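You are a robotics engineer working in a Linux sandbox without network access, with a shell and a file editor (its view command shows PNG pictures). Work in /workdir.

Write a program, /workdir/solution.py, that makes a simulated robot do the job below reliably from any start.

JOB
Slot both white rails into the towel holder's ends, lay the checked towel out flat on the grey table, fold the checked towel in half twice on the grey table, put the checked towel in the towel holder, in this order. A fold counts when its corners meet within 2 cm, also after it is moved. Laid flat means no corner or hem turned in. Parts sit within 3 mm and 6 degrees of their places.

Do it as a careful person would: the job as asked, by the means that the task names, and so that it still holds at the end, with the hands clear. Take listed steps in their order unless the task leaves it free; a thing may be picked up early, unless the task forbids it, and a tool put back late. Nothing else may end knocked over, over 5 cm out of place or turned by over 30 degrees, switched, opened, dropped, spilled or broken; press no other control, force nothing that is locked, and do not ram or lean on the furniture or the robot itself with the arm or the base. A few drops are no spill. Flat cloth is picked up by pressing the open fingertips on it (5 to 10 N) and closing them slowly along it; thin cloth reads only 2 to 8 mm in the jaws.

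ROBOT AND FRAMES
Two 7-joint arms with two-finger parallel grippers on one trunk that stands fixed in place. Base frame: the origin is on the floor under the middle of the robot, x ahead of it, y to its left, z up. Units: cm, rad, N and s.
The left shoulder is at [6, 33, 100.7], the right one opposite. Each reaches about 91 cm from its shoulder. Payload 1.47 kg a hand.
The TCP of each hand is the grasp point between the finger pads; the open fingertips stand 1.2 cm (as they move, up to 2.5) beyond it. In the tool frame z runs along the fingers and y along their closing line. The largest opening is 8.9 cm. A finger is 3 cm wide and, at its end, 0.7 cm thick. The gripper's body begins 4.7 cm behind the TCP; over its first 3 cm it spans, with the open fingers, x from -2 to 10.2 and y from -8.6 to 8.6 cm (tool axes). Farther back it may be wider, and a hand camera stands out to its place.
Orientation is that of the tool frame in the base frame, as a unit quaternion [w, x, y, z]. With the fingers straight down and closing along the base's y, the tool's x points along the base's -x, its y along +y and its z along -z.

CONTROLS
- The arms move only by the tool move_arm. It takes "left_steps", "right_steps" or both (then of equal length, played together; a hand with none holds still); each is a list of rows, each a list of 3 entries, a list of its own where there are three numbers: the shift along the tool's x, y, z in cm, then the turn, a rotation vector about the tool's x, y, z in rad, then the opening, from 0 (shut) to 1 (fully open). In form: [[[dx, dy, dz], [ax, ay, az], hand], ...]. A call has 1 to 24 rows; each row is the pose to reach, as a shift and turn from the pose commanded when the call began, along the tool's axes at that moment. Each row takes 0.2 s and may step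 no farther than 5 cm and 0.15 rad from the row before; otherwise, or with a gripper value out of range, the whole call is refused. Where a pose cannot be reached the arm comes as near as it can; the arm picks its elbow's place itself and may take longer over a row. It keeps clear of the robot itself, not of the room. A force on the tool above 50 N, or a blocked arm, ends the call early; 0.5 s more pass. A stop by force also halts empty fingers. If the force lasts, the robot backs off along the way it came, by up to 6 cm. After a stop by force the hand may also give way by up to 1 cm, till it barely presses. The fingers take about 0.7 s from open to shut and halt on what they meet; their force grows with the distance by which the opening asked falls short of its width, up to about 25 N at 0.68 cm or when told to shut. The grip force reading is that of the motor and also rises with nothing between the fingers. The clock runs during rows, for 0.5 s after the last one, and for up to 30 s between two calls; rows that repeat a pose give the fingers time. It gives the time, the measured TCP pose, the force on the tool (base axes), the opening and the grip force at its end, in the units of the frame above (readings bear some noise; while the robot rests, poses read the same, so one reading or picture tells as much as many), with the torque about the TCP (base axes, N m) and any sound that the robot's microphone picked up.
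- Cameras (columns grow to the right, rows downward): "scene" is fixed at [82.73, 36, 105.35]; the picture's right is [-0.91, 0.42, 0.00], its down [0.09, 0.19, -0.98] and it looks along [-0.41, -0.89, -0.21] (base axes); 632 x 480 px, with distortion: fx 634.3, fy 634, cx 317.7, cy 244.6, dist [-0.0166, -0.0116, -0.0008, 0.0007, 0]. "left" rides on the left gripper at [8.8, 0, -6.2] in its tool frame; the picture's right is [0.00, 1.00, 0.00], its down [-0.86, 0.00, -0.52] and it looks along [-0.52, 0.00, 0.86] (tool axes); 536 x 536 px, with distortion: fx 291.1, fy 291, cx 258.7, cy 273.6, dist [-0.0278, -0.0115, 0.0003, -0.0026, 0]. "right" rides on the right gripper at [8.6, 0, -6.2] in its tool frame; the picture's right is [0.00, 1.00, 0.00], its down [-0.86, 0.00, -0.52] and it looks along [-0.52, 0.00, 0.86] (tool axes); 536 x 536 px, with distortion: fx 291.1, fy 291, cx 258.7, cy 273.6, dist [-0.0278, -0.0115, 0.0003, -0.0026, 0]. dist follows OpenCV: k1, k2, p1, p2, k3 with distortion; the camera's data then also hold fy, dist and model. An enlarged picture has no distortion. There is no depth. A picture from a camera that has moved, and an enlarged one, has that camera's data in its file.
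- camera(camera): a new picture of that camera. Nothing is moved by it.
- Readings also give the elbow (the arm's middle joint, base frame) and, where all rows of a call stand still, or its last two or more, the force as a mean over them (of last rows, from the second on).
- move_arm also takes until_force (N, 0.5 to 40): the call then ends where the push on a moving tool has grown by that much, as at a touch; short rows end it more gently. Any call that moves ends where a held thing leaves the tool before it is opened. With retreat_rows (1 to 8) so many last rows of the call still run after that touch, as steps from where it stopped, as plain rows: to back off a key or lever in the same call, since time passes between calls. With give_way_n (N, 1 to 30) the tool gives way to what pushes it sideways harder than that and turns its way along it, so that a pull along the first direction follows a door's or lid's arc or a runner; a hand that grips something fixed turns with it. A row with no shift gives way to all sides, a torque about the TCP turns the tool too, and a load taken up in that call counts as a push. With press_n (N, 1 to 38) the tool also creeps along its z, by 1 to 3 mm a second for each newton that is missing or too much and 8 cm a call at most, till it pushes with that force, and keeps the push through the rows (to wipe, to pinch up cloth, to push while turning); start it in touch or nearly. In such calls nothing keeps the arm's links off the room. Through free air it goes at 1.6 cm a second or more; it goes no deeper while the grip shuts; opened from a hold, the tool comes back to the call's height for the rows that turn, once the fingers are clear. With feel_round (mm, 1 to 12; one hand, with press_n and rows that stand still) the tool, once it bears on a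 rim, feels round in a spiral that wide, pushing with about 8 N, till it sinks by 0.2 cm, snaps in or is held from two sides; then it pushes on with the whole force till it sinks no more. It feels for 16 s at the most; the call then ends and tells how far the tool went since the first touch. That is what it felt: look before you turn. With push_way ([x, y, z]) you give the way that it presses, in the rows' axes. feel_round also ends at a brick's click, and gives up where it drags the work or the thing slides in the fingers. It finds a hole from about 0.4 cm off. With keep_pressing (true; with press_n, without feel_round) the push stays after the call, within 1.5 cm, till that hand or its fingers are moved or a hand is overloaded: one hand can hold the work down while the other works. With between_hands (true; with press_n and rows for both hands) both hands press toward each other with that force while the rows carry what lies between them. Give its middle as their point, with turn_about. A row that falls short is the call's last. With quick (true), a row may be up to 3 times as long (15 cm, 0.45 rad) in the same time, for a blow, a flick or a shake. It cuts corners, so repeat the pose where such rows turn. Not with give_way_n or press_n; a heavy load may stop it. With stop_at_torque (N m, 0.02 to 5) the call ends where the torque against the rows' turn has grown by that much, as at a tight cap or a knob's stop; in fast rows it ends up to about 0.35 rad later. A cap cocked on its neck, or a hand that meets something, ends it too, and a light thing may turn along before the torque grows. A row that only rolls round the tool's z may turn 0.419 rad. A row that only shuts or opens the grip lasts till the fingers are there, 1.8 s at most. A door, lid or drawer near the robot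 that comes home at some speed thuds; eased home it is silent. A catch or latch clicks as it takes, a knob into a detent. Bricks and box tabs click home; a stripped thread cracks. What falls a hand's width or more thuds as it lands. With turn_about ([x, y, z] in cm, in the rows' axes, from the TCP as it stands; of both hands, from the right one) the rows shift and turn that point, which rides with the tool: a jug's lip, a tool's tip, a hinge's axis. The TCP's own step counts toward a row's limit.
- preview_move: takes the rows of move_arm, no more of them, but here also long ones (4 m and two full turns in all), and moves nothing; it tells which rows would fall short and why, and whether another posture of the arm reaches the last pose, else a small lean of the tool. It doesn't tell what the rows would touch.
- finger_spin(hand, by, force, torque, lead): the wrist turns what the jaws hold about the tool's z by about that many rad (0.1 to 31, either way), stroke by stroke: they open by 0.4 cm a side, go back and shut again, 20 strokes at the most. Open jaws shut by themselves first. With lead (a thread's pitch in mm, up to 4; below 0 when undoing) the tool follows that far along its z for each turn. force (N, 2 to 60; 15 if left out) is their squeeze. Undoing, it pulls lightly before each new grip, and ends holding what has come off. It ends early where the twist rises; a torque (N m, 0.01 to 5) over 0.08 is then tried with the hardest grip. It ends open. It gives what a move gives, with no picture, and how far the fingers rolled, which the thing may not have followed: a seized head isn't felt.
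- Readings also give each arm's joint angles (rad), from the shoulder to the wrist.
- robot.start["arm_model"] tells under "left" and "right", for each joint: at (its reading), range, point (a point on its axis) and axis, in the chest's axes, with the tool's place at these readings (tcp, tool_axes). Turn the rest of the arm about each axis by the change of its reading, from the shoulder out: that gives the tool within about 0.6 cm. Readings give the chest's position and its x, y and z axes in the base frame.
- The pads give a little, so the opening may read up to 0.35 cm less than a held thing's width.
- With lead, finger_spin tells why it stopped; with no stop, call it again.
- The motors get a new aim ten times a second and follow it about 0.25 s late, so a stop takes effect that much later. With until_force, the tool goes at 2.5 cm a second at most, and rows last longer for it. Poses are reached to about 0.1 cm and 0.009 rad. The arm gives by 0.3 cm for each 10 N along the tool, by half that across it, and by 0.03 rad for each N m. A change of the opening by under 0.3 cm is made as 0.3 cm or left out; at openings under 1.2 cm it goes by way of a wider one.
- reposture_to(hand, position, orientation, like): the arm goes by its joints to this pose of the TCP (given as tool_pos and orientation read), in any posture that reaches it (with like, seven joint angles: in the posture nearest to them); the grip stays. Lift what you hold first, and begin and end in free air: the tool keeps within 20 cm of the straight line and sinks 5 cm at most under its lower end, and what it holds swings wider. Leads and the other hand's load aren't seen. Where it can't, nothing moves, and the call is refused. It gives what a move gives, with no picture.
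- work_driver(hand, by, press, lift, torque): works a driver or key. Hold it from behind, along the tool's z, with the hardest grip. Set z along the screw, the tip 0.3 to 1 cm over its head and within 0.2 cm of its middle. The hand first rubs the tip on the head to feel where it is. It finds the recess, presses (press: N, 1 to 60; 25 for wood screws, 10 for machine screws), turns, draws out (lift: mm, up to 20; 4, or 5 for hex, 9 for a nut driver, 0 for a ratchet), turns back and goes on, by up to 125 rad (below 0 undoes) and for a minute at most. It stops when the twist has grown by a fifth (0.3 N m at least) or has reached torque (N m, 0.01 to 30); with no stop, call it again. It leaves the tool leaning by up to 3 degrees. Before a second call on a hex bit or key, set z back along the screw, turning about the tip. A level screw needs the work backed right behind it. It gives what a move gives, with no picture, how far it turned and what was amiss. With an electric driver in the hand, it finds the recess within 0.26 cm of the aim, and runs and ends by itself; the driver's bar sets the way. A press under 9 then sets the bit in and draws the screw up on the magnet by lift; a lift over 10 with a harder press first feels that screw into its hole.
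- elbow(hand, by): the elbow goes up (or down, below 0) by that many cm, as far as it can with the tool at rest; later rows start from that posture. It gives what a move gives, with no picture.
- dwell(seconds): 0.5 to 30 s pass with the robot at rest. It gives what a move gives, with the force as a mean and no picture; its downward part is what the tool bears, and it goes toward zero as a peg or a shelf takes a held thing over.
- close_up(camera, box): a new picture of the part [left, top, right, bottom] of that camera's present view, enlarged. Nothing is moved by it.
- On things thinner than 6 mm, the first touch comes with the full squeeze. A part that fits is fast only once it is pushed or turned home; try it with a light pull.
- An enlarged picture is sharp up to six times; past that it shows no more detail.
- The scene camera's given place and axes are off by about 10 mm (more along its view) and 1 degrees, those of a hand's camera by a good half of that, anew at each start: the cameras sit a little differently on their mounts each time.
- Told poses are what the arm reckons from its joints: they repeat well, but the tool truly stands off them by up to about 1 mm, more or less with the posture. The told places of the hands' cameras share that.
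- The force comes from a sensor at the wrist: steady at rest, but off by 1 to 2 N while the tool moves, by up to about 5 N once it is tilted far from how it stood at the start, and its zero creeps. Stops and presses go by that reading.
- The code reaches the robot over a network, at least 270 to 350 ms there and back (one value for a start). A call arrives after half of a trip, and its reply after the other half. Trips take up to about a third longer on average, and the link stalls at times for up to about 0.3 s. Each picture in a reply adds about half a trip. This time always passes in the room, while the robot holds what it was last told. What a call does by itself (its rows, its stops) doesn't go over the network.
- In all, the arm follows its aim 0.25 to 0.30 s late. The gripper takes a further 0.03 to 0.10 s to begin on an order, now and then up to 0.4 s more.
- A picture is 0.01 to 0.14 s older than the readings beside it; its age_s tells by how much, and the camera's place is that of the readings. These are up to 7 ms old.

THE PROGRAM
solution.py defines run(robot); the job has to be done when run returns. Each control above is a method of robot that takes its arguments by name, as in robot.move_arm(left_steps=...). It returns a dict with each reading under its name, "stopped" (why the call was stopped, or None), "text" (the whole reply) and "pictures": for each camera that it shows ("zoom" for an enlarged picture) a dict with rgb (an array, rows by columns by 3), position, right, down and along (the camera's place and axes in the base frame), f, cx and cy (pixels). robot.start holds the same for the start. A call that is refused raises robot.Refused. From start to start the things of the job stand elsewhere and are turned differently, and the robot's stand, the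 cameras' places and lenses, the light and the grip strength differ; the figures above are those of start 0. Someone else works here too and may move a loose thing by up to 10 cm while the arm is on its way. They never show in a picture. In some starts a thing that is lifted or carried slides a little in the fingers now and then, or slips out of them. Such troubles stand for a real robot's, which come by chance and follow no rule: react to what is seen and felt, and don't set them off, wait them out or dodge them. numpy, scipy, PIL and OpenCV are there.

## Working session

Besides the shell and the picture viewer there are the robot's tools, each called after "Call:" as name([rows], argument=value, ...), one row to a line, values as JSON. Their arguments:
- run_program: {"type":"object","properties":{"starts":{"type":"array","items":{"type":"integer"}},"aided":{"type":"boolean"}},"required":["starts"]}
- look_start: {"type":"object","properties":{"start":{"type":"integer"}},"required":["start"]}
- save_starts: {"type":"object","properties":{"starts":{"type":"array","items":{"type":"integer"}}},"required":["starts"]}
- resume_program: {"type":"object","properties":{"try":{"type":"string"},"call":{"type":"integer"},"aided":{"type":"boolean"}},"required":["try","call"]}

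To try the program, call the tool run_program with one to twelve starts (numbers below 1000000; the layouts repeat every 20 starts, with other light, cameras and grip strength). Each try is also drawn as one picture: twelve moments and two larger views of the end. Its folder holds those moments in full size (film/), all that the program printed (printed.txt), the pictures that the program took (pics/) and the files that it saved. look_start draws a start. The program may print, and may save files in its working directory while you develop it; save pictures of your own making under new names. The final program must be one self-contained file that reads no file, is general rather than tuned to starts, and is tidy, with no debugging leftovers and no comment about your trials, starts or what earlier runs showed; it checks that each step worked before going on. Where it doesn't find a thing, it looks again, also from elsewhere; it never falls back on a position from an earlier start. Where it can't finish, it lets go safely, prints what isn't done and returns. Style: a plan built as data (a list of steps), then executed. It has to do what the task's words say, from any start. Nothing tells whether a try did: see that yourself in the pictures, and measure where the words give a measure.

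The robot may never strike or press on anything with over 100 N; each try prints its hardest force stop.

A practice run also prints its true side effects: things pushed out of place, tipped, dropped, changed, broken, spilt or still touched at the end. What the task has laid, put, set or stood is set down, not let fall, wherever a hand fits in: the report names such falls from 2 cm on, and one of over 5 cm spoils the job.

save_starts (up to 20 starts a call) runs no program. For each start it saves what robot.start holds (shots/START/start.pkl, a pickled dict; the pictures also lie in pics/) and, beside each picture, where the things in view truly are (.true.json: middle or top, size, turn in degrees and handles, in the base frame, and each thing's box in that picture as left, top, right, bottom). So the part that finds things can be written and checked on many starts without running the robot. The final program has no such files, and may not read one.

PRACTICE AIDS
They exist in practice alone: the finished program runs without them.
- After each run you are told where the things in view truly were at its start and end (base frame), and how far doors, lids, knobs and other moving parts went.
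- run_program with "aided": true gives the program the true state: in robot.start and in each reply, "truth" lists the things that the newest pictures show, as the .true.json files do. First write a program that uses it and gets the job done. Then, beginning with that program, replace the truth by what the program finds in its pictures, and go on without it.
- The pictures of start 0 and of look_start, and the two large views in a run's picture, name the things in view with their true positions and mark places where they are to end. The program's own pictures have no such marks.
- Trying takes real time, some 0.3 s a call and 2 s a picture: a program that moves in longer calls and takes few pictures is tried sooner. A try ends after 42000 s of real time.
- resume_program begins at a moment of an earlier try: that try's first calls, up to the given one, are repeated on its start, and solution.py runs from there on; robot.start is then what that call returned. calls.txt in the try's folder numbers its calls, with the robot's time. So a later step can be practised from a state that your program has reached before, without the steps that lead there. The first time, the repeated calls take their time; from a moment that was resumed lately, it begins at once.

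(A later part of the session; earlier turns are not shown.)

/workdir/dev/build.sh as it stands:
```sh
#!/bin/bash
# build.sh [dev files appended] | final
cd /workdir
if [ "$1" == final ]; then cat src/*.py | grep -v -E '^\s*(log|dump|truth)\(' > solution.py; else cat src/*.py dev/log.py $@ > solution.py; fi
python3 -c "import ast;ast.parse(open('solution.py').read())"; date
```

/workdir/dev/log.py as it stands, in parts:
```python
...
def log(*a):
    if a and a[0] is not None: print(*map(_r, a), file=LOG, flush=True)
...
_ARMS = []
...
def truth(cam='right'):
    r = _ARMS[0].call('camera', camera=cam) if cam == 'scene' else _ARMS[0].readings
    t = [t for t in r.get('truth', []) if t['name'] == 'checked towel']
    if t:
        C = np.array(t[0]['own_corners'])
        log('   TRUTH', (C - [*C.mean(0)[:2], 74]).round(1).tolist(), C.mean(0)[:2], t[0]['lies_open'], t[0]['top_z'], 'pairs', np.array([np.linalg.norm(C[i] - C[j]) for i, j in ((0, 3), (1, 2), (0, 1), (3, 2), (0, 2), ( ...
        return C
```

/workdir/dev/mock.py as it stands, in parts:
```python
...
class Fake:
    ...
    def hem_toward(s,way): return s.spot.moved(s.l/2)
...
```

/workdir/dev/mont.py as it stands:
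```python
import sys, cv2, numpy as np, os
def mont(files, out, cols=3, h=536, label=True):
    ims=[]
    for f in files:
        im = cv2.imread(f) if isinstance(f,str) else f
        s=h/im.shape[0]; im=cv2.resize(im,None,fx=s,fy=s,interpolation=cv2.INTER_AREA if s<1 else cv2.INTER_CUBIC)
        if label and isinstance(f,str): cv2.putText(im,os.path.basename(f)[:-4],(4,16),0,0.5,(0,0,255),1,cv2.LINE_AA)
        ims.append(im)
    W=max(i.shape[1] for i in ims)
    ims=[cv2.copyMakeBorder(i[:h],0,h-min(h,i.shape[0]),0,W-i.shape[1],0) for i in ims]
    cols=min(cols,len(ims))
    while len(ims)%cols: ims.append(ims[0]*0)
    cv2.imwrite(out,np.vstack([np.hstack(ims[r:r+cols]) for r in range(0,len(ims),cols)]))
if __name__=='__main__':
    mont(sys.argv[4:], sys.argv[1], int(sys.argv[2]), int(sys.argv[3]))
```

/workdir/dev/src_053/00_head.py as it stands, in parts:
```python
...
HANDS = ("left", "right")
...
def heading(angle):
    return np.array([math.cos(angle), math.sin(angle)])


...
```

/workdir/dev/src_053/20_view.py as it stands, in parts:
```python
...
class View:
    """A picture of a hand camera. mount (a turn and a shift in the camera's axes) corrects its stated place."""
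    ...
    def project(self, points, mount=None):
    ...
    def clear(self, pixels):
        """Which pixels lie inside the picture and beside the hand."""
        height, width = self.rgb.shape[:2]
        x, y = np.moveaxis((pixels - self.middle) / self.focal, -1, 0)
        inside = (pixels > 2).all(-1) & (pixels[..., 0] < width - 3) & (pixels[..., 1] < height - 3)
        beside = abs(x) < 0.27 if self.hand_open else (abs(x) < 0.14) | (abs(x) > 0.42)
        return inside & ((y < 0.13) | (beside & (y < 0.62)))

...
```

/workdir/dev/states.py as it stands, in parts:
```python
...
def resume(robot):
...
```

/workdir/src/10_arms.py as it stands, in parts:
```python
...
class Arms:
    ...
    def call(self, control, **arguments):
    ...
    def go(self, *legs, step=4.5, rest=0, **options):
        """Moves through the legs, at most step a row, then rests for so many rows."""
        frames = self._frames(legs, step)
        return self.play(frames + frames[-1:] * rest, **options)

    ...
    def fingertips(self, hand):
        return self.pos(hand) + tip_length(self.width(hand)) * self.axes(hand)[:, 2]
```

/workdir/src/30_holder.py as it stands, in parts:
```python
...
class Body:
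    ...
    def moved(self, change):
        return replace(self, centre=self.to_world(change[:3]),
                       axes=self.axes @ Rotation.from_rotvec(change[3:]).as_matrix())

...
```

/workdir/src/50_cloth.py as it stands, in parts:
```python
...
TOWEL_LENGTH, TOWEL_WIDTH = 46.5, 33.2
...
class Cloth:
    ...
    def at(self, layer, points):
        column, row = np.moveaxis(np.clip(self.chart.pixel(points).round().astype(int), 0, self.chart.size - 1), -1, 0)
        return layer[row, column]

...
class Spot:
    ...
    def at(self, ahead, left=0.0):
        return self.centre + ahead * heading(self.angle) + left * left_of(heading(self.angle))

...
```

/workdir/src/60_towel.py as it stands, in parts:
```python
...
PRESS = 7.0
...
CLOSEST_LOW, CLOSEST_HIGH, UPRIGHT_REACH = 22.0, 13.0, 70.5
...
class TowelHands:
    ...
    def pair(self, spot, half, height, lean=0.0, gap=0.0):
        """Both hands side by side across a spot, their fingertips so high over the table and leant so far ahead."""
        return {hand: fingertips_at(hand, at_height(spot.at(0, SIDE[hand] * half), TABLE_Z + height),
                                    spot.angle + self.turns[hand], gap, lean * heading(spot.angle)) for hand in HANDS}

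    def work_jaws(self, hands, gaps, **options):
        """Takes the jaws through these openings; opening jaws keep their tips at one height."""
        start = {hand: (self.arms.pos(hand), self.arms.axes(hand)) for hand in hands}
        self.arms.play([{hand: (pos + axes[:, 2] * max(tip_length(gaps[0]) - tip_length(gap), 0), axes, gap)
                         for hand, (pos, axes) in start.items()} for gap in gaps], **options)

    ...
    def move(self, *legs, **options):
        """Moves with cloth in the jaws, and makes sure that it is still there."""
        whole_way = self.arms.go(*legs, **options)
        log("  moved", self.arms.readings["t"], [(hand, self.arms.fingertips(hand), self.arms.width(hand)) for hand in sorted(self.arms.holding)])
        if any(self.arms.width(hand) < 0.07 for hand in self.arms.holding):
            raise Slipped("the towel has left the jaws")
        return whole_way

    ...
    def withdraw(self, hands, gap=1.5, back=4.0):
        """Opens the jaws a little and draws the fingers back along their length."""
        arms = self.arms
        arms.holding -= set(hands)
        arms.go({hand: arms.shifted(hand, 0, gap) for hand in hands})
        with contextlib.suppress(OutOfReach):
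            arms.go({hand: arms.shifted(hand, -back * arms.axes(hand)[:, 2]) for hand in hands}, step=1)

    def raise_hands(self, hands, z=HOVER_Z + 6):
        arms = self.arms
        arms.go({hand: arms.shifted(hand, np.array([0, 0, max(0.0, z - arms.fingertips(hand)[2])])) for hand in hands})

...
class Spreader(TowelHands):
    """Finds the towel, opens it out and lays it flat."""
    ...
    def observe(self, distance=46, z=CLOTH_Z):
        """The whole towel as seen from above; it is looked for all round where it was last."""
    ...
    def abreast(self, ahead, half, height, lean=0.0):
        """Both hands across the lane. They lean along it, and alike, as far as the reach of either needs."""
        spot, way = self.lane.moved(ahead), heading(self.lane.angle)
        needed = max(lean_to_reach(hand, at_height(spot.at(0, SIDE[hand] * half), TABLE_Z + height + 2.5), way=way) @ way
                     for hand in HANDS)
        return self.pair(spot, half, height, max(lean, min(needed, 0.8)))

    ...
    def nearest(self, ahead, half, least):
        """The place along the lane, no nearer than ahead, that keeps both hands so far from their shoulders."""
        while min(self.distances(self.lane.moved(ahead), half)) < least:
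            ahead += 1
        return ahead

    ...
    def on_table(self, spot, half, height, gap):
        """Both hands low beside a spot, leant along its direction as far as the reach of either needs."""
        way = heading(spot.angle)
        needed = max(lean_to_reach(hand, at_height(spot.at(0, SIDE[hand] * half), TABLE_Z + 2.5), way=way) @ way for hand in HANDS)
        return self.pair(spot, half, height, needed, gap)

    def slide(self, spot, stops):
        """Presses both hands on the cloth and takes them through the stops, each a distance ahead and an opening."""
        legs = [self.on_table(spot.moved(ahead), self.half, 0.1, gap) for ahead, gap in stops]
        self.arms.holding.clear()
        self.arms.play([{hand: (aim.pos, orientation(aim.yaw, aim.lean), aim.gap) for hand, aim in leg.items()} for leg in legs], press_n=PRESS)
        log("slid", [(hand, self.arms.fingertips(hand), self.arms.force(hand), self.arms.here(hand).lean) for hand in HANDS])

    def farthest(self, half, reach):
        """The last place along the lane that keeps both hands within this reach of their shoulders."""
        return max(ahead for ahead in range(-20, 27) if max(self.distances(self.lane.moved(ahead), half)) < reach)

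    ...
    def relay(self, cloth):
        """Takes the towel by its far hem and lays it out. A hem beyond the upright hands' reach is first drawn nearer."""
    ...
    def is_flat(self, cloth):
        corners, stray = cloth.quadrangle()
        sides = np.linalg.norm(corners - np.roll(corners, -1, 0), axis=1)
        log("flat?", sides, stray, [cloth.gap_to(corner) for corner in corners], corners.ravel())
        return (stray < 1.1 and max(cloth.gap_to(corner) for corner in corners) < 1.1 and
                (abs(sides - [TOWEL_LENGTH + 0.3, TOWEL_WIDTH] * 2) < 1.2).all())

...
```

```bash
cd /workdir
cat >> dev/log.py <<'E'
_SCENE = []
def peek(point, w=60, tag=''):
    arms = _ARMS[0]
    if not _SCENE: _SCENE.append(View(arms.call('camera', camera='scene')['pictures']['scene'], np.zeros(6)))
    u, v = _SCENE[0].project(np.asarray(point, float)[None])[0]
    u, v = np.clip(u, w, 631 - w), np.clip(v, w * .75, 479 - w * .75)
    r = arms.call('close_up', camera='scene', box=[int(u - w), int(v - w * .75), int(u + w), int(v + w * .75)])
    log('peek', tag, r.get('t', arms.readings['t']))
E
python3 dev/mkstate.py 057_start190:264.8
cat > dev/h10.py <<'E'
def lay_away(self, mode):
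    half, lane = self.half, self.lane
    start = self.nearest(-33, half, CLOSEST_HIGH)
    rest = min(self.farthest(half, UPRIGHT_REACH - 3), max(start + 45, 13))
    tip = lambda: self.arms.fingertips('left')
    self.move(self.abreast(start, half, 45), step=2, rest=3)
    self.move(self.abreast(start + 2, half, 42), self.abreast(start + 14, half, 36.5), self.abreast(rest - 2, half, 3, 0.45), step=2.5)
    peek(tip(), tag='3 high')
    self.move(self.abreast(rest, half, 0.5, 0.45), step=0.8)
    peek(tip(), tag='down'); truth('scene')
    if mode == 'A':
        self.move(self.abreast(rest, half, 0.4), step=0.8)
        peek(tip(), tag='upright'); truth('scene')
        self.arms.holding.clear()
        self.work_jaws(HANDS, [0.0, 0.0, 0.0, *np.linspace(1.4, 4.8, 7), 4.8], press_n=PRESS)
        peek(tip(), tag='opened'); truth('scene')
        p = tip()
        self.raise_hands(HANDS)
    else:
        p = tip()
        self.withdraw(HANDS, 2.0)
        self.raise_hands(HANDS)
    peek(p, tag='left alone'); truth('scene')
    self.where = lane.at(rest - 19)
def smooth(self, cloth, pull=5):
    hem = cloth.hem_toward(heading(self.lane.angle))
    log('hem', hem)
    if hem is None: return
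    spot, self.half = hem.moved(-1.0), TOWEL_WIDTH / 2 - 2.5
    self.arms.go(self.pair(spot, self.half, 15, gap=0.0))
    self.arms.go(self.on_table(spot, self.half, 3, 0.0), rest=1)
    self.arms.go(self.on_table(spot, self.half, 0.4, 0.0), step=1.2)
    peek(self.arms.fingertips('left'), tag='on flap')
    self.slide(spot, [(ahead, 0.0) for ahead in [0, 0, 0, *np.linspace(0, pull, 12)]])
    p = self.arms.fingertips('left')
    peek(p, tag='dragged'); truth('scene')
    self.raise_hands(HANDS)
    peek(p, tag='left alone'); truth('scene')
def run(robot):
    n, plan, arms, eye, work, sp, fo = resume(robot)
    for mode in MODES:
        Spreader.lay_away = lambda self: lay_away(self, mode)
        log('MODE', mode)
        for k in range(2):
            cloth = sp.observe(); truth()
            t = arms.readings['t']
            sp.relay(cloth)
            if arms.readings['t'] - t > 30: break
        cloth = sp.observe(); truth()
        if not sp.is_flat(cloth):
            smooth(sp, cloth)
            cloth = sp.observe(); truth()
            sp.is_flat(cloth)
MODES = 'AB'
E
bash dev/build.sh dev/states.py dev/h10.py
```

```text
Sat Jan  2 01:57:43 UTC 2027
```

Call:
resume_program(try="057_start190", call=99, aided=true)

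```text
start 190: the program ran to its end; ended at 493 s after 96 calls; force stops 0; side effects: none; picture: runs/058_start190/film.png
truly, at the start (base frame, cm): towel holder middle [56.8, -55.3, 76.5], turned -102.0 degrees; white rail middle [57.5, -51.8, 76.9], turned -12.0 degrees; white rail middle [56.0, -58.8, 76.9], turned -12.0 degrees; checked towel middle [51.0, -20.1, 76.3], its own corners [[41.2, -21.8, 74.1], [47.9, -29.6, 74.9], [64.2, -11.7, 74.1], [45.2, -23.6, 78.7]], 18% lying open; grey table top [63.5, -33.0, 74.0], turned 90.0 degrees; towel holder top [56.8, -55.3, 74.8], turned -102.0 degrees
truly, at the end (base frame, cm): towel holder middle [56.8, -55.3, 76.5], turned -102.0 degrees; white rail middle [72.0, -58.4, 76.9], turned -102.0 degrees; white rail middle [41.6, -52.1, 76.9], turned -102.0 degrees; checked towel middle [48.6, -18.0, 74.2], its own corners [[70.1, -33.9, 74.1], [71.7, -3.2, 74.1], [24.8, -1.6, 74.1], [25.6, -35.0, 74.2]], 94% lying open; grey table top [63.5, -33.0, 74.0], turned 90.0 degrees; towel holder top [56.8, -55.3, 74.8], turned -102.0 degrees
```

```bash
cd /workdir; cut -c1-250 runs/058_start190/log.txt | grep -v "^  moved"; ls runs/058_start190/pics | grep -i zoom | grep png; python3 dev/mont.py tmp/m.png 4 330 $(ls runs/058_start190/pics/*zoom*.png)
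```

```text
MODE A
cloth [ 44.01 -18.41] 1106.85 [0.4, 0.5, 2.4, 2.5]
   TRUTH [[11.4, -18.0, 0.1], [12.9, 15.2, 0.2], [-11.0, 18.0, 0.1], [-13.2, -15.2, 0.3]] [ 48.23 -18.25] 0.7 75.9 pairs [24.8 24.1 33.1 33.2 42.3 40. ]
hem? [ 59.65 -35.83] 0.36 0.17 26.85 32.88
relay [ 60.68 -19.26] -0.06 {'left': 1.7, 'right': 1.7} -7.07
pinch [['left', array([57.61, -4.36, 74.09]), 0.36, 7.3, array([ 0.01, -0.01])], ['right', array([ 56.03, -33.87,  74.14]), 0.33, 7.7, array([0.01, 0.  ])]]
peek 3 high 312.9
peek down 315.7
   TRUTH [[21.8, -16.6, 0.2], [21.7, 16.1, 0.1], [-21.8, 17.0, -1.5], [-21.6, -16.4, -1.7]] [ 42.82 -17.27] 0.92 76.3 pairs [43.4 43.5 32.7 33.4 55.1 54.2]
peek upright 318.4
   TRUTH [[21.6, -16.7, 0.1], [21.6, 16.0, 0.1], [-21.7, 17.0, -1.6], [-21.5, -16.3, -1.9]] [ 42.95 -17.3 ] 0.92 76.0 pairs [43.2 43.4 32.7 33.3 55.  54. ]
peek opened 324.0
   TRUTH [[22.5, -16.6, 0.1], [22.7, 16.0, 0.1], [-22.7, 17.0, -1.9], [-22.5, -16.2, -2.1]] [ 44.   -17.35] 0.94 75.5 pairs [45.1 45.5 32.6 33.2 56.4 55.5]
peek left alone 327.3
   TRUTH [[22.2, -16.9, 0.1], [23.0, 16.2, 0.1], [-22.8, 17.0, -2.5], [-22.5, -16.2, -2.8]] [ 44.38 -17.35] 0.96 75.1 pairs [44.8 45.9 33.1 33.1 56.4 55.9]
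cloth [ 45.15 -17.18] 1473.06 [0.6, 0.6, 2.3, 2.5]
   TRUTH [[22.2, -16.9, 0.1], [23.0, 16.2, 0.1], [-22.8, 17.0, -2.5], [-22.5, -16.2, -2.8]] [ 44.38 -17.35] 0.96 75.1 pairs [44.8 45.9 33.1 33.1 56.4 55.9]
flat? [44.27 33.27 43.79 33.22] 0.67 [0.3, 0.27, 0.17, 0.67] [ 67.12  -0.86  22.86  -0.34  23.46 -33.6   67.25 -34.08]
hem? [ 66.75 -34.13] 0.6 0.24 26.85 33.44
hem Spot(centre=array([ 67.22, -17.53]), angle=-0.00550603961209255)
peek on flap 348.8
slid [['left', array([71.41, -3.64, 74.09]), array([-0.7, -0.5,  4.5]), array([ 0.18, -0.  ])], ['right', array([ 71.21, -31.59,  74.18]), array([-1.2,  0. ,  5.3]), array([0.17, 0.  ])]]
peek dragged 353.1
   TRUTH [[23.4, -17.1, 0.1], [24.2, 15.8, 0.2], [-23.4, 17.3, 0.1], [-24.1, -16.0, 0.1]] [ 48.23 -17.2 ] 1.0 74.8 pairs [47.5 47.6 32.9 33.3 58.1 57.8]
peek left alone 355.8
   TRUTH [[23.3, -17.2, 0.1], [24.1, 15.9, 0.2], [-23.4, 17.3, 0.1], [-24.1, -16.0, 0.1]] [ 48.18 -17.2 ] 1.0 74.7 pairs [47.4 47.5 33.1 33.3 58.1 57.8]
cloth [ 48.11 -17.09] 1585.78 [0.3, 0.4, 0.5, 0.6]
   TRUTH [[23.3, -17.2, 0.1], [24.1, 15.9, 0.2], [-23.4, 17.3, 0.1], [-24.1, -16.0, 0.1]] [ 48.18 -17.2 ] 1.0 74.7 pairs [47.4 47.5 33.1 33.3 58.1 57.8]
flat? [47.28 33.45 47.45 33.07] 0.42 [0.13, 0.42, 0.35, 0.39] [ 71.91  -1.12  24.65   0.21  24.3  -33.24  71.74 -34.19]
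MODE B
cloth [ 48.07 -17.1 ] 1583.82 [0.3, 0.4, 0.5, 0.6]
   TRUTH [[23.3, -17.2, 0.1], [24.1, 15.9, 0.2], [-23.4, 17.3, 0.1], [-24.1, -16.0, 0.1]] [ 48.18 -17.2 ] 1.0 74.7 pairs [47.4 47.5 33.1 33.3 58.1 57.8]
hem? [ 71.6  -34.17] 0.53 0.13 26.85 33.3
relay [ 71.74 -17.57] -0.0 {'left': 1.7, 'right': 1.7} 0.74
slid [['left', array([61.17, -2.69, 74.21]), array([1.8, 0.1, 6.5]), array([ 0.02, -0.  ])], ['right', array([ 61.  , -32.36,  74.35]), array([ 1.5, -0.1,  6.3]), array([ 0., -0.])]]
cloth [ 46.38 -17.05] 1473.63 [0.3, 0.4, 0.6, 0.7]
   TRUTH [[21.2, -17.5, 0.1], [22.3, 16.1, 0.2], [-21.4, 17.3, 0.1], [-22.2, -15.9, 0.1]] [ 46.25 -17.2 ] 0.93 77.4 pairs [43.4 43.8 33.6 33.2 55.1 54.8]
hem? [ 67.79 -34.45] 0.56 0.18 27.0 33.63
relay [ 68.31 -17.86] -0.02 {'left': 1.7, 'right': 1.7} -1.83
pinch [['left', array([64.69, -3.09, 74.07]), 0.26, 7.1, array([-0.  , -0.01])], ['right', array([ 64.06, -32.5 ,  74.16]), 0.23, 7.0, array([0.01, 0.  ])]]
peek 3 high 443.0
peek down 445.3
   TRUTH [[20.9, -15.5, 0.3], [22.1, 16.4, 0.1], [-22.3, 16.2, -1.0], [-20.6, -17.1, 0.2]] [ 43.22 -18.7 ] 0.91 77.1 pairs [41.5 44.4 31.9 33.4 53.6 54.3]
peek left alone 451.1
   TRUTH [[21.8, -15.1, 0.2], [22.5, 15.7, 0.1], [-22.9, 16.3, -1.1], [-21.3, -17.0, 0.2]] [ 43.93 -18.82] 0.92 77.1 pairs [43.1 45.4 30.8 33.4 54.6 54.7]
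cloth [ 43.62 -17.95] 1461.24 [0.3, 1.0, 2.2, 5.2]
   TRUTH [[21.8, -15.1, 0.2], [22.5, 15.7, 0.1], [-22.9, 16.3, -1.1], [-21.3, -17.0, 0.2]] [ 43.93 -18.82] 0.92 77.1 pairs [43.1 45.4 30.8 33.4 54.6 54.7]
flat? [44.98 33.74 42.84 32.33] 1.04 [0.72, 0.78, 0.23, 0.25] [ 65.69  -0.85  20.73  -2.24  22.95 -35.91  65.71 -33.18]
hem? [65.9  -0.78] 0.99 0.2 27.0 33.04
hem Spot(centre=array([ 65.68, -17.38]), angle=-0.0012063584604465798)
peek on flap 471.9
slid [['left', array([69.79, -3.44, 74.11]), array([-1.1,  0.2,  5.9]), array([ 0.1, -0. ])], ['right', array([ 69.72, -31.45,  74.2 ]), array([-1.3,  0. ,  6.3]), array([0.09, 0.  ])]]
peek dragged 476.2
   TRUTH [[22.0, -15.3, 0.1], [23.9, 15.1, 0.2], [-23.3, 16.8, 0.1], [-22.5, -16.6, 0.2]] [ 48.12 -18.4 ] 0.94 76.7 pairs [44.5 47.2 30.5 33.4 55.5 56.2]
peek left alone 479.7
   TRUTH [[22.0, -15.5, 0.1], [23.6, 15.2, 0.1], [-23.3, 16.8, 0.1], [-22.5, -16.6, 0.2]] [ 48.05 -18.43] 0.94 76.7 pairs [44.5 46.9 30.7 33.4 55.6 56. ]
cloth [ 47.67 -17.76] 1500.81 [0.3, 0.4, 0.8, 0.8]
   TRUTH [[22.0, -15.5, 0.1], [23.6, 15.2, 0.1], [-23.3, 16.8, 0.1], [-22.5, -16.6, 0.2]] [ 48.05 -18.43] 0.94 76.7 pairs [44.5 46.9 30.7 33.4 55.6 56. ]
flat? [45.5  33.63 44.47 32.58] 1.19 [0.39, 0.42, 0.4, 0.23] [ 70.21  -1.03  24.71  -1.49  25.82 -35.1   70.27 -33.62]
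148_zoom.png
150_zoom.png
153_zoom.png
156_zoom.png
159_zoom.png
169_zoom.png
171_zoom.png
174_zoom.png
207_zoom.png
209_zoom.png
214_zoom.png
223_zoom.png
226_zoom.png
229_zoom.png
```

View /workdir/tmp/m.png

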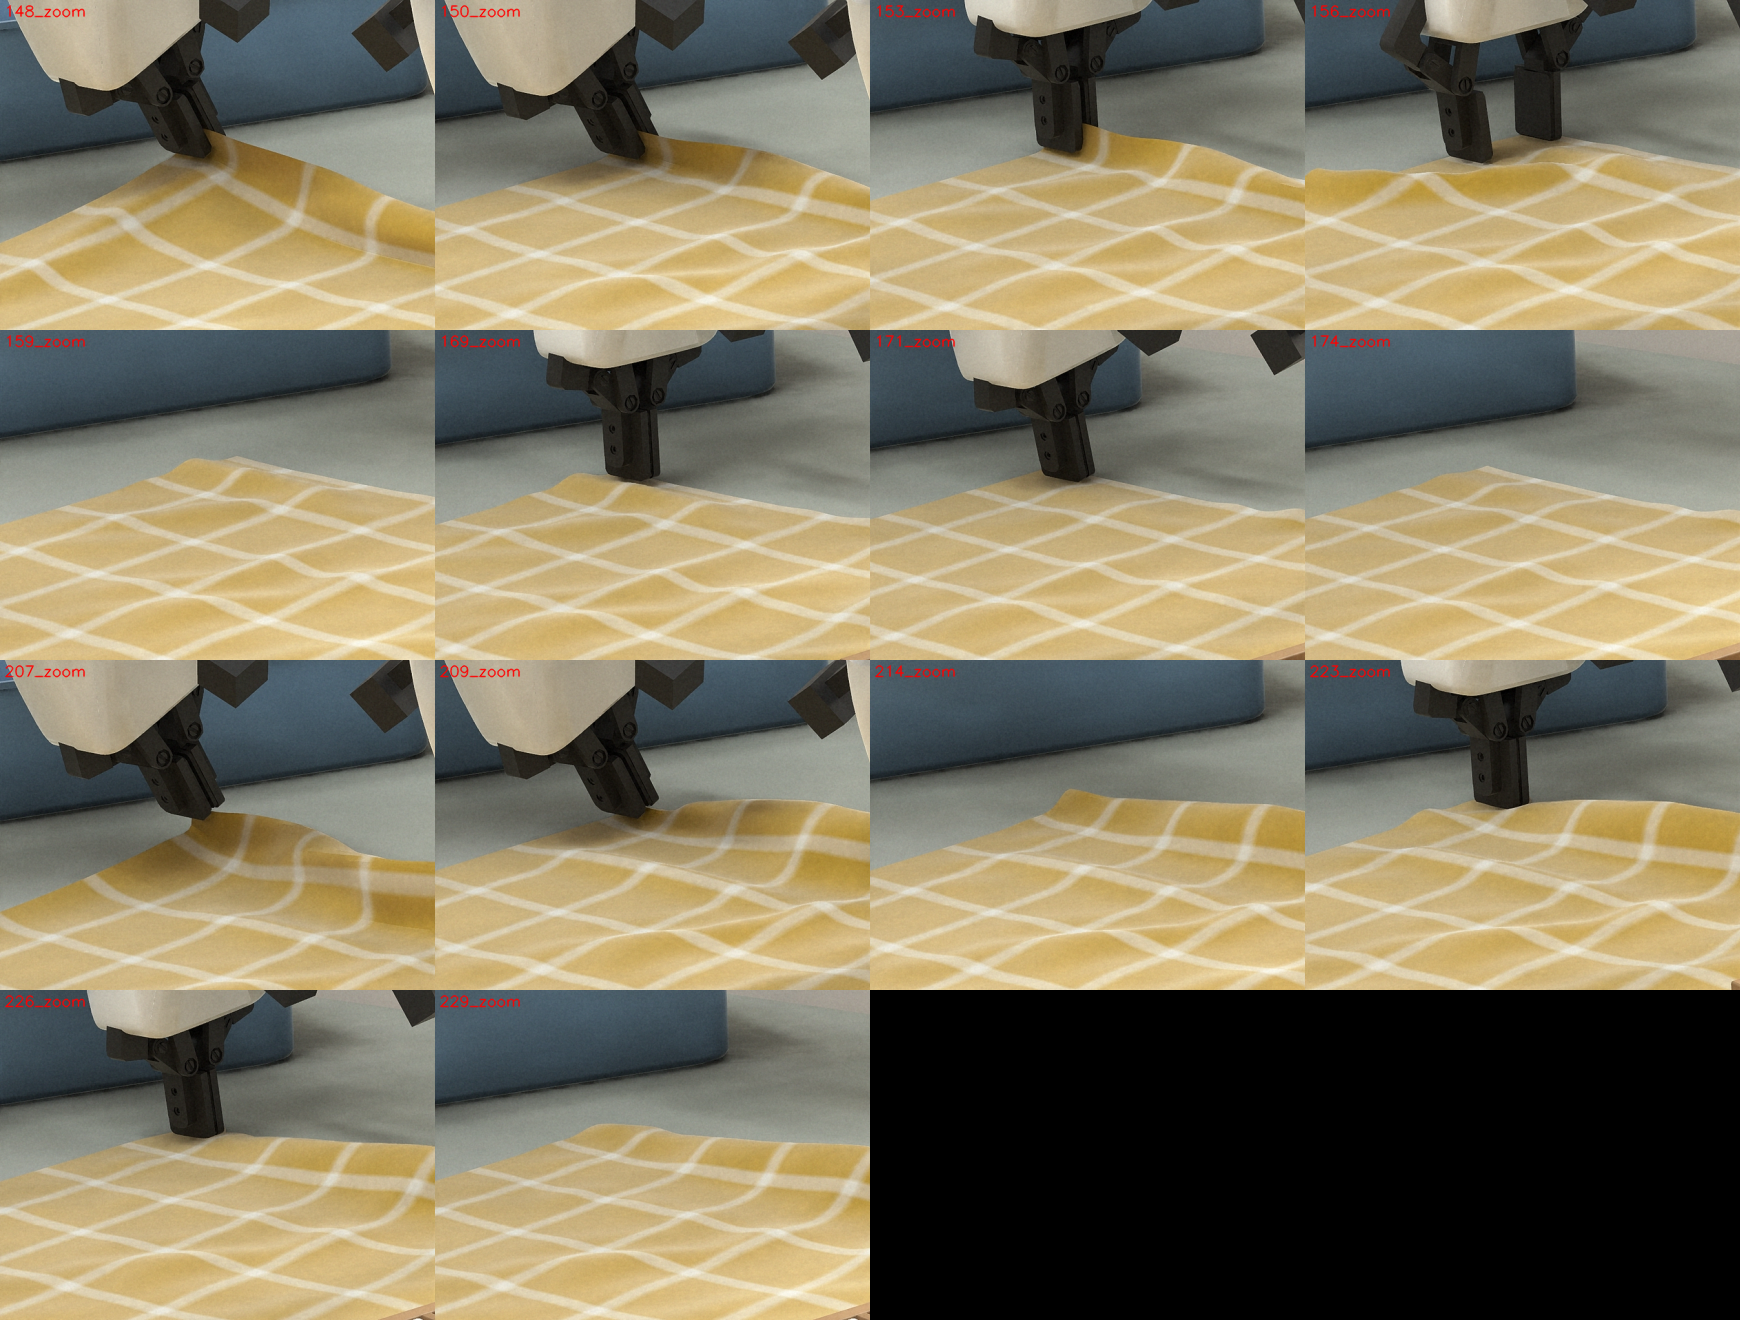

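```bash
cd /workdir
for r in 193 186; do echo == $r; sed -n '/find room/,$p' runs/057_start$r/log.txt | grep -E "^(STEP|TROUBLE|spot|tail|grip|pinch|taut|flaps)" | cut -c1-260 | head -60; done
```

```text
== 193
STEP find room on the table 127.2
spot [ 44.   -25.39] -4.0 57.89 [-0.5, 1.5] [77. 59.]
STEP take the towel by a corner 136.1
grip left 1.87 [ 56.36 -19.4 ] 1.91 2.48
pinch [['left', array([ 56.51, -19.48,  74.23]), 0.49, 7.1, array([ 0.03, -0.06])]]
STEP take the opposite corner 159.0
tail [ 31.92 -32.52] 1.41 31.58
grip right 3.17 [ 35.02 -28.35] 2.78 3.14
pinch [['right', array([ 35.15, -28.4 ,  74.21]), 0.0, 5.3, array([ 0.01, -0.  ])]]
tail [ 31.43 -32.53] 1.97 31.84
grip right 4.29 [ 35.71 -27.6 ] 2.7 3.14
pinch [['right', array([ 35.74, -27.62,  74.22]), 0.0, 5.9, array([ 0., -0.])]]
tail [ 31.63 -31.82] 1.75 31.13
grip right 3.86 [ 37.   -26.59] 2.68 3.14
pinch [['right', array([ 37.11, -26.52,  74.28]), 0.11, 6.3, array([0., 0.])]]
TROUBLE Trouble("the towel's corner cannot be pinched")
STEP take the towel by a corner 259.4
grip left 1.15 [ 40.41 -24.9 ] 3.03 0.73
pinch [['left', array([ 40.51, -25.13,  74.18]), 0.23, 6.6, array([ 0.01, -0.01])]]
STEP take the opposite corner 285.2
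tail [ 29.85 -37.91] 0.45 37.27
grip right 1.11 [ 27.08 -34.21] 4.16 4.59
pinch [['right', array([ 27.27, -34.22,  74.19]), 0.23, 15.3, array([0.01, 0.  ])]]
STEP take it by a hem 320.6
taut 51.99 [-0.1 -1.2  0.5] [-0.2  1.  -0.1]
TROUBLE OutOfReach("right hand out of reach, approached as far as the arm can: row 6 (row 6: the arm would meet the robot's body; short by 2.3 cm and 0.0 rad)")
STEP take the towel by a corner 356.4
grip left 0.76 [ 37.08 -35.31] 2.02 3.96
pinch [['left', array([ 37.17, -35.68,  74.29]), 0.46, 7.6, array([ 0.06, -0.13])]]
STEP take the opposite corner 385.3
tail [ 30.83 -37.3 ] 2.67 36.27
grip right 5.51 [ 30.65 -32.1 ] 3.46 4.15
pinch [['right', array([ 30.68, -32.22,  74.16]), 0.19, 9.2, array([ 0., -0.])]]
STEP take it by a hem 419.4
taut 51.88 [-0.4 -2.4  0.4] [-0.1  2.2 -0.2]
TROUBLE OutOfReach("right hand out of reach, approached as far as the arm can: row 6 (row 6: the arm would meet the robot's body; short by 1.9 cm and 0.0 rad)")
STEP take the towel by a corner 453.6
grip left 0.82 [ 44.27 -15.75] 2.4 3.91
pinch [['left', array([ 44.32, -15.85,  74.19]), 0.34, 6.7, array([ 0., -0.])]]
STEP take the opposite corner 482.2
tail [ 34.17 -34.17] 3.54 31.95
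grip right 7.24 [ 33.5  -29.03] 3.56 4.17
pinch [['right', array([ 33.63, -28.99,  74.25]), 0.46, 9.1, array([0., 0.])]]
STEP take it by a hem 521.3
taut 48.72 [-0.3 -3.5  0.9] [-0.1  3.3 -0.1]
TROUBLE OutOfReach("right hand out of reach, approached as far as the arm can: row 6 (row 6: the arm would meet the robot's body; short by 1.9 cm and 0.0 rad)")
== 186
STEP find room on the table 119.9
spot [51.   -8.66] -8.0 33.52 [1.12, 2.0] [76. 66.]
STEP take the towel by a corner 128.3
grip left 1.81 [56.58 -4.32] 1.9 2.48
pinch [['left', array([56.64, -4.45, 74.18]), 0.24, 5.9, array([0.01, 0.  ])]]
STEP take the opposite corner 147.2
tail [ 37.39 -15.62] 0.75 32.75
grip right 1.66 [ 42.12 -15.26] 4.43 4.92
pinch [['right', array([ 42.29, -15.25,  74.28]), 0.32, 6.2, array([0.01, 0.  ])]]
STEP take it by a hem 186.2
taut 51.81 [ 0.3 -1.7 -0.1] [ 0.3  2.1 -0.2]
flaps [[array([-2. ,  5.6]), 0.36], [array([-3.7, -7. ]), 0.5], [array([-16.2, -17.3]), 2.71], [array([-20.4,  -7.7]), 3.08], [array([-20.1, -12. ]), 4.51]]
grip right 0.99 [39.61 -2.04] 5.13 4.82
pinch [['right', array([39.76, -1.83, 74.12]), 0.44, 7.8, array([0.  , 0.01])]]
taut 28.43 [-0.1 -2.3 -0.4] [ 0.7  2.6 -0.4]
STEP lay it down by that hem 239.1
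STEP lay the towel flat 261.8
pinch [['left', array([60.87,  3.62, 74.16]), 0.32, 6.4, array([0.01, 0.  ])], ['right', array([ 56.62, -25.85,  74.14]), 0.24, 6.9, array([0.01, 0.  ])]]
TROUBLE Trouble("the towel's far hem does not lie open")
STEP take the towel by a corner 341.1
grip left 0.78 [35.82  7.77] 2.95 2.34
pinch [['left', array([36.06,  7.69, 74.13]), 0.24, 5.2, array([ 0.01, -0.  ])]]
STEP take the opposite corner 362.7
tail [ 38.44 -17.96] 0.34 34.1
grip right 0.96 [ 40.77 -14.1 ] 2.98 3.9
pinch [['right', array([ 40.92, -13.99,  74.14]), 0.44, 7.0, array([ 0.01, -0.  ])]]
STEP take it by a hem 399.1
taut 51.88 [ 0.5 -2.1 -0.1] [0.8 2.2 0. ]
flaps [[array([-2.1, 11.2]), 0.32], [array([ 1.6, -8.4]), 0.44], [array([-13.1, -18.1]), 1.53], [array([-19.7, -11.5]), 2.33]]
grip right 0.94 [40.43  5.31] 3.91 3.14
TROUBLE OutOfReach('right hand out of reach, approached as far as the arm can: row 5 (row 5: the arm would meet the other arm; short by 0.6 cm and 0.0 rad)')
STEP take the towel by a corner 448.2
grip left 1.11 [ 41.67 -16.09] 1.97 3.93
pinch [['left', array([ 41.73, -16.28,  74.16]), 0.24, 7.1, array([ 0.01, -0.01])]]
STEP take the opposite corner 475.6
tail [ 33.4  -20.53] 0.77 39.07
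grip right 1.74 [ 33.74 -16.3 ] 3.47 3.99
pinch [['right', array([ 33.9 , -16.14,  74.19]), 0.24, 7.8, array([0.01, 0.  ])]]
STEP take it by a hem 513.0
taut 51.67 [ 0.6 -3.3  0. ] [0.5 3.7 0. ]
flaps [[array([ 1. , 10.6]), 0.3], [array([-22.4, -15.7]), 1.18], [array([ -6.9, -11.8]), 1.74]]
grip right 0.99 [43.47  0.84] 5.5 4.74
pinch [['right', array([43.59,  0.96, 74.17]), 0.36, 6.9, array([0., 0.])]]
taut 25.86 [ 0.4 -1.1 -0.2] [0.3 1.6 0.1]
STEP lay it down by that hem 565.1
STEP lay the towel flat 590.0
TROUBLE Trouble("the towel's far hem does not lie open")
```

```bash
cd /workdir; for r in 187 195 188; do echo == $r; sed -n '/find room/,$p' runs/057_start$r/log.txt | grep -E "^(STEP|TROUBLE|spot|tail|grip|pinch|taut|flaps)" | cut -c1-200 | head -52; done
```

```text
== 187
STEP find room on the table 167.1
spot [ 58.   -11.02] 0.0 41.92 [0.5, 3.0] [81. 75.]
STEP take the towel by a corner 176.3
grip left 2.04 [71.47 -4.28] 1.94 2.49
pinch [['left', array([71.64, -4.61, 74.27]), 0.47, 7.3, array([ 0.08, -0.19])]]
STEP take the opposite corner 198.9
tail [ 49.06 -17.92] 0.37 29.51
grip right 0.96 [ 49.66 -13.44] 3.39 3.9
pinch [['right', array([ 49.72, -13.23,  74.2 ]), 0.0, 6.9, array([0.01, 0.01])]]
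tail [ 49.69 -19.36] 0.39 30.6
grip right 0.99 [ 50.67 -14.13] 3.44 3.89
pinch [['right', array([ 50.66, -13.85,  74.24]), 0.16, 6.4, array([0.01, 0.01])]]
tail [ 51.26 -20.89] 0.39 31.52
grip right 1.0 [ 51.86 -14.82] 3.61 3.89
pinch [['right', array([ 51.87, -14.7 ,  74.24]), 0.16, 6.8, array([0.  , 0.01])]]
TROUBLE Trouble("the towel's corner cannot be pinched")
STEP take the towel by a corner 309.3
grip left 1.14 [39.85 -6.77] 3.0 0.84
pinch [['left', array([39.9 , -6.86, 74.29]), 0.52, 6.5, array([0., 0.])]]
STEP take the opposite corner 337.9
tail [ 40.34 -19.7 ] 1.17 35.37
grip right 2.72 [ 43.39 -15.71] 2.81 3.14
pinch [['right', array([ 43.54, -15.51,  74.13]), 0.36, 5.6, array([0.01, 0.01])]]
STEP take it by a hem 374.0
taut 50.42 [ 0.2 -2.7 -0.4] [-0.2  2.3 -0.9]
flaps [[array([ 4.1, -9.1]), 0.25], [array([-7.3, 12.8]), 2.77], [array([-19.7,  -1.9]), 6.78], [array([-19. , -13.4]), 28.87]]
TROUBLE Trouble('no corner lies next to the held one')
STEP take the towel by a corner 415.6
grip left 0.74 [ 52.61 -18.94] 2.07 3.95
pinch [['left', array([ 52.75, -19.07,  74.12]), 0.36, 6.9, array([ 0., -0.])]]
STEP take the opposite corner 451.9
tail [ 48.81 -23.92] 2.53 35.18
grip right 5.32 [ 46.62 -20.46] 4.12 4.03
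pinch [['right', array([ 46.69, -20.34,  74.23]), 0.47, 6.7, array([0.01, 0.  ])]]
STEP take it by a hem 490.4
taut 51.8 [ 0.5 -3.4 -0.1] [-0.4  3.9 -0.4]
flaps [[array([ 2.8, 12. ]), 0.35], [array([-21.9, -14.9]), 1.35], [array([-12.1, -14.6]), 1.96], [array([-22.3,  -0.7]), 5.6], [array([-22.5,   4.7]), 7.54]]
grip right 1.01 [50.5   2.33] 4.03 3.14
pinch [['right', array([50.53,  2.51, 74.28]), 0.68, 6.9, array([0., 0.])]]
taut 22.12 [-0.1 -6.4 -0.4] [ 0.3  6.1 -0.7]
STEP lay it down by that hem 539.1
STEP lay the towel flat 562.0
TROUBLE Trouble("the towel's far hem does not lie open")
== 195
STEP find room on the table 118.3
spot [ 54.   -10.62] 0.0 1.55 [6.5, 3.0] [77. 71.]
STEP take the towel by a corner 126.5
grip left 1.85 [61.48 -4.38] 1.9 2.48
pinch [['left', array([61.55, -4.58, 74.13]), 0.24, 6.8, array([ 0.  , -0.01])]]
STEP take the opposite corner 145.6
tail [ 37.48 -21.57] 2.45 36.63
grip right 5.28 [ 40.04 -16.63] 2.84 3.45
pinch [['right', array([ 40.22, -16.58,  74.2 ]), 0.0, 5.7, array([0.01, 0.  ])]]
tail [ 38.01 -19.61] 2.07 34.69
grip right 4.52 [ 41.73 -14.25] 2.81 3.53
pinch [['right', array([ 41.95, -14.25,  74.2 ]), 0.12, 6.8, array([ 0.01, -0.  ])]]
tail [ 38.04 -19.55] 2.19 34.62
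grip right 4.77 [ 42.7 -13.3] 2.76 3.47
pinch [['right', array([ 42.89, -13.23,  74.2 ]), 0.12, 6.7, array([0.01, 0.  ])]]
TROUBLE Trouble("the towel's corner cannot be pinched")
STEP take the towel by a corner 254.7
grip left 1.17 [ 38.5  -12.26] 2.85 0.8
pinch [['left', array([ 38.74, -12.48,  74.14]), 0.32, 6.9, array([ 0.01, -0.01])]]
STEP take the opposite corner 288.1
tail [ 37.37 -17.03] 0.33 32.93
grip right 0.95 [ 39.71 -13.14] 2.98 3.89
pinch [['right', array([ 39.99, -12.92,  74.15]), 0.36, 6.7, array([0., 0.])]]
STEP take it by a hem 332.1
taut 51.86 [-0.2 -3.1  0. ] [-0.1  2.3  0.1]
flaps [[array([-1.1,  9.4]), 0.39], [array([-0.8, -5.2]), 0.42]]
grip right 1.09 [42.65  0.2 ] 4.0 3.14
pinch [['right', array([42.77,  0.35, 74.14]), 0.2, 5.5, array([0., 0.])]]
taut 23.55 [-0.7 -3.3  0. ] [0.  2.5 0. ]
STEP lay it down by that hem 384.1
STEP lay the towel flat 409.2
pinch [['left', array([57.84,  0.83, 74.14]), 0.48, 6.9, array([ 0.01, -0.  ])], ['right', array([ 56.4 , -28.88,  74.18]), 0.24, 5.9, array([-0.,  0.])]]
pinch [['left', array([68.13,  4.18, 74.21]), 0.6, 7.1, array([ 0., -0.])], ['right', array([ 67.93, -22.82,  74.34]), 1.04, 7.1, array([ 0.01, -0.  ])]]
pinch [['left', array([67.17,  0.92, 74.2 ]), 0.36, 6.0, array([ 0.01, -0.  ])], ['right', array([ 71.58, -25.72,  74.28]), 0.24, 7.5, array([ 0.  , -0.01])]]
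pinch [['left', array([68.58,  4.04, 74.17]), 0.32, 7.0, array([ 0.  , -0.01])], ['right', array([ 68.85, -25.54,  74.24]), 0.0, 6.8, array([0.01, 0.  ])]]
TROUBLE Trouble('the towel does not come to lie flat')
== 188
STEP find room on the table 136.8
spot [61.    4.39] -12.0 60.6 [0.5, 1.8] [82. 77.]
STEP take the towel by a corner 147.2
grip left 1.97 [73.04  4.49] 3.23 3.8
pinch [['left', array([73.21,  4.34, 74.19]), 0.32, 6.7, array([ 0.08, -0.  ])]]
STEP take the opposite corner 171.6
tail [44.57 -5.7 ] 0.52 37.43
grip right 1.07 [44.03 -1.16] 3.64 4.63
pinch [['right', array([44.15, -1.04, 74.2 ]), 0.2, 5.2, array([0.01, 0.  ])]]
STEP take it by a hem 207.7
taut 51.96 [-0.4 -1.2 -0.1] [ 0.3  1.4 -0.4]
flaps [[array([ 3.6, 12.1]), 0.32], [array([-2.4, -9.4]), 0.52], [array([-19.9, -18. ]), 2.95], [array([-17.7, -15.6]), 5.8], [array([-23.7,  -8.6]), 7.24]]
grip right 0.96 [57.5 19. ] 3.75 3.14
pinch [['right', array([57.63, 19.23, 74.32]), 0.4, 6.7, array([0.06, 0.04])]]
taut 22.15 [-1.5 -4.5 -0.1] [ 0.9  4.5 -0.4]
STEP lay it down by that hem 257.9
STEP lay the towel flat 281.5
pinch [['left', array([65.33, 18.69, 74.14]), 0.4, 7.1, array([0.01, 0.  ])], ['right', array([ 61.12, -10.68,  74.2 ]), 0.49, 6.9, array([0.01, 0.  ])]]
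TROUBLE Slipped('stopped in row 3 (right hand): the held thing left the tool; the commanded pose is now the measured one')
STEP take the towel by a corner 323.6
grip left 1.61 [42.19 24.04] 3.01 2.39
pinch [['left', array([42.34, 23.89, 74.24]), 0.85, 6.9, array([ 0.01, -0.  ])]]
STEP take the opposite corner 349.7
tail [56.86  6.84] 0.89 20.04
TROUBLE Trouble('the towel does not hang from a corner')
STEP take the towel by a corner 410.9
grip left 1.0 [57.05  4.81] 3.37 1.98
pinch [['left', array([57.3 ,  4.77, 74.5 ]), 0.79, 7.2, array([ 0.01, -0.  ])]]
STEP take the opposite corner 435.6
tail [60.67 11.34] 1.76 14.19
TROUBLE Trouble('the towel does not hang from a corner')
```

```bash
cd /workdir/dev; cat t12.py; ls ../runs/057_start187 | grep dump | head -30; python3 t12.py 057_start187:1,2,3 057_start193:1,2,3 057_start195:1,2,3 2>&1 | tail -3
```

```text
from t11 import *
import sys
ims=[]
for r in sys.argv[1:]:
    r,_,sel=r.partition(':')
    fs=sorted(glob.glob(f'/workdir/runs/{r}/dump_*_cloth.pkl'))
    if sel: fs=[fs[int(k)] for k in sel.split(',')]
    for f in fs:
        v,near=undump(f)
        try: im=draw(S.Cloth(v,near),27)[::-1,::-1].copy()
        except Exception as e: print(f,e); continue
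        cv2.putText(im,r[4:]+' '+os.path.basename(f)[5:7],(4,16),0,.55,(0,0,255),1); ims.append(im)
mont(ims,'/workdir/tmp/m.png',6,320)
dump_01_examine.pkl
dump_02_examine.pkl
dump_03_examine.pkl
dump_04_cloth.pkl
dump_05_cloth.pkl
dump_06_cloth.pkl
dump_07_cloth.pkl
dump_08_cloth.pkl
dump_09_cloth.pkl
dump_10_cloth.pkl
dump_11_cloth.pkl
dump_12_cloth.pkl
dump_13_cloth.pkl
dump_14_cloth.pkl
dump_15_cloth.pkl
```

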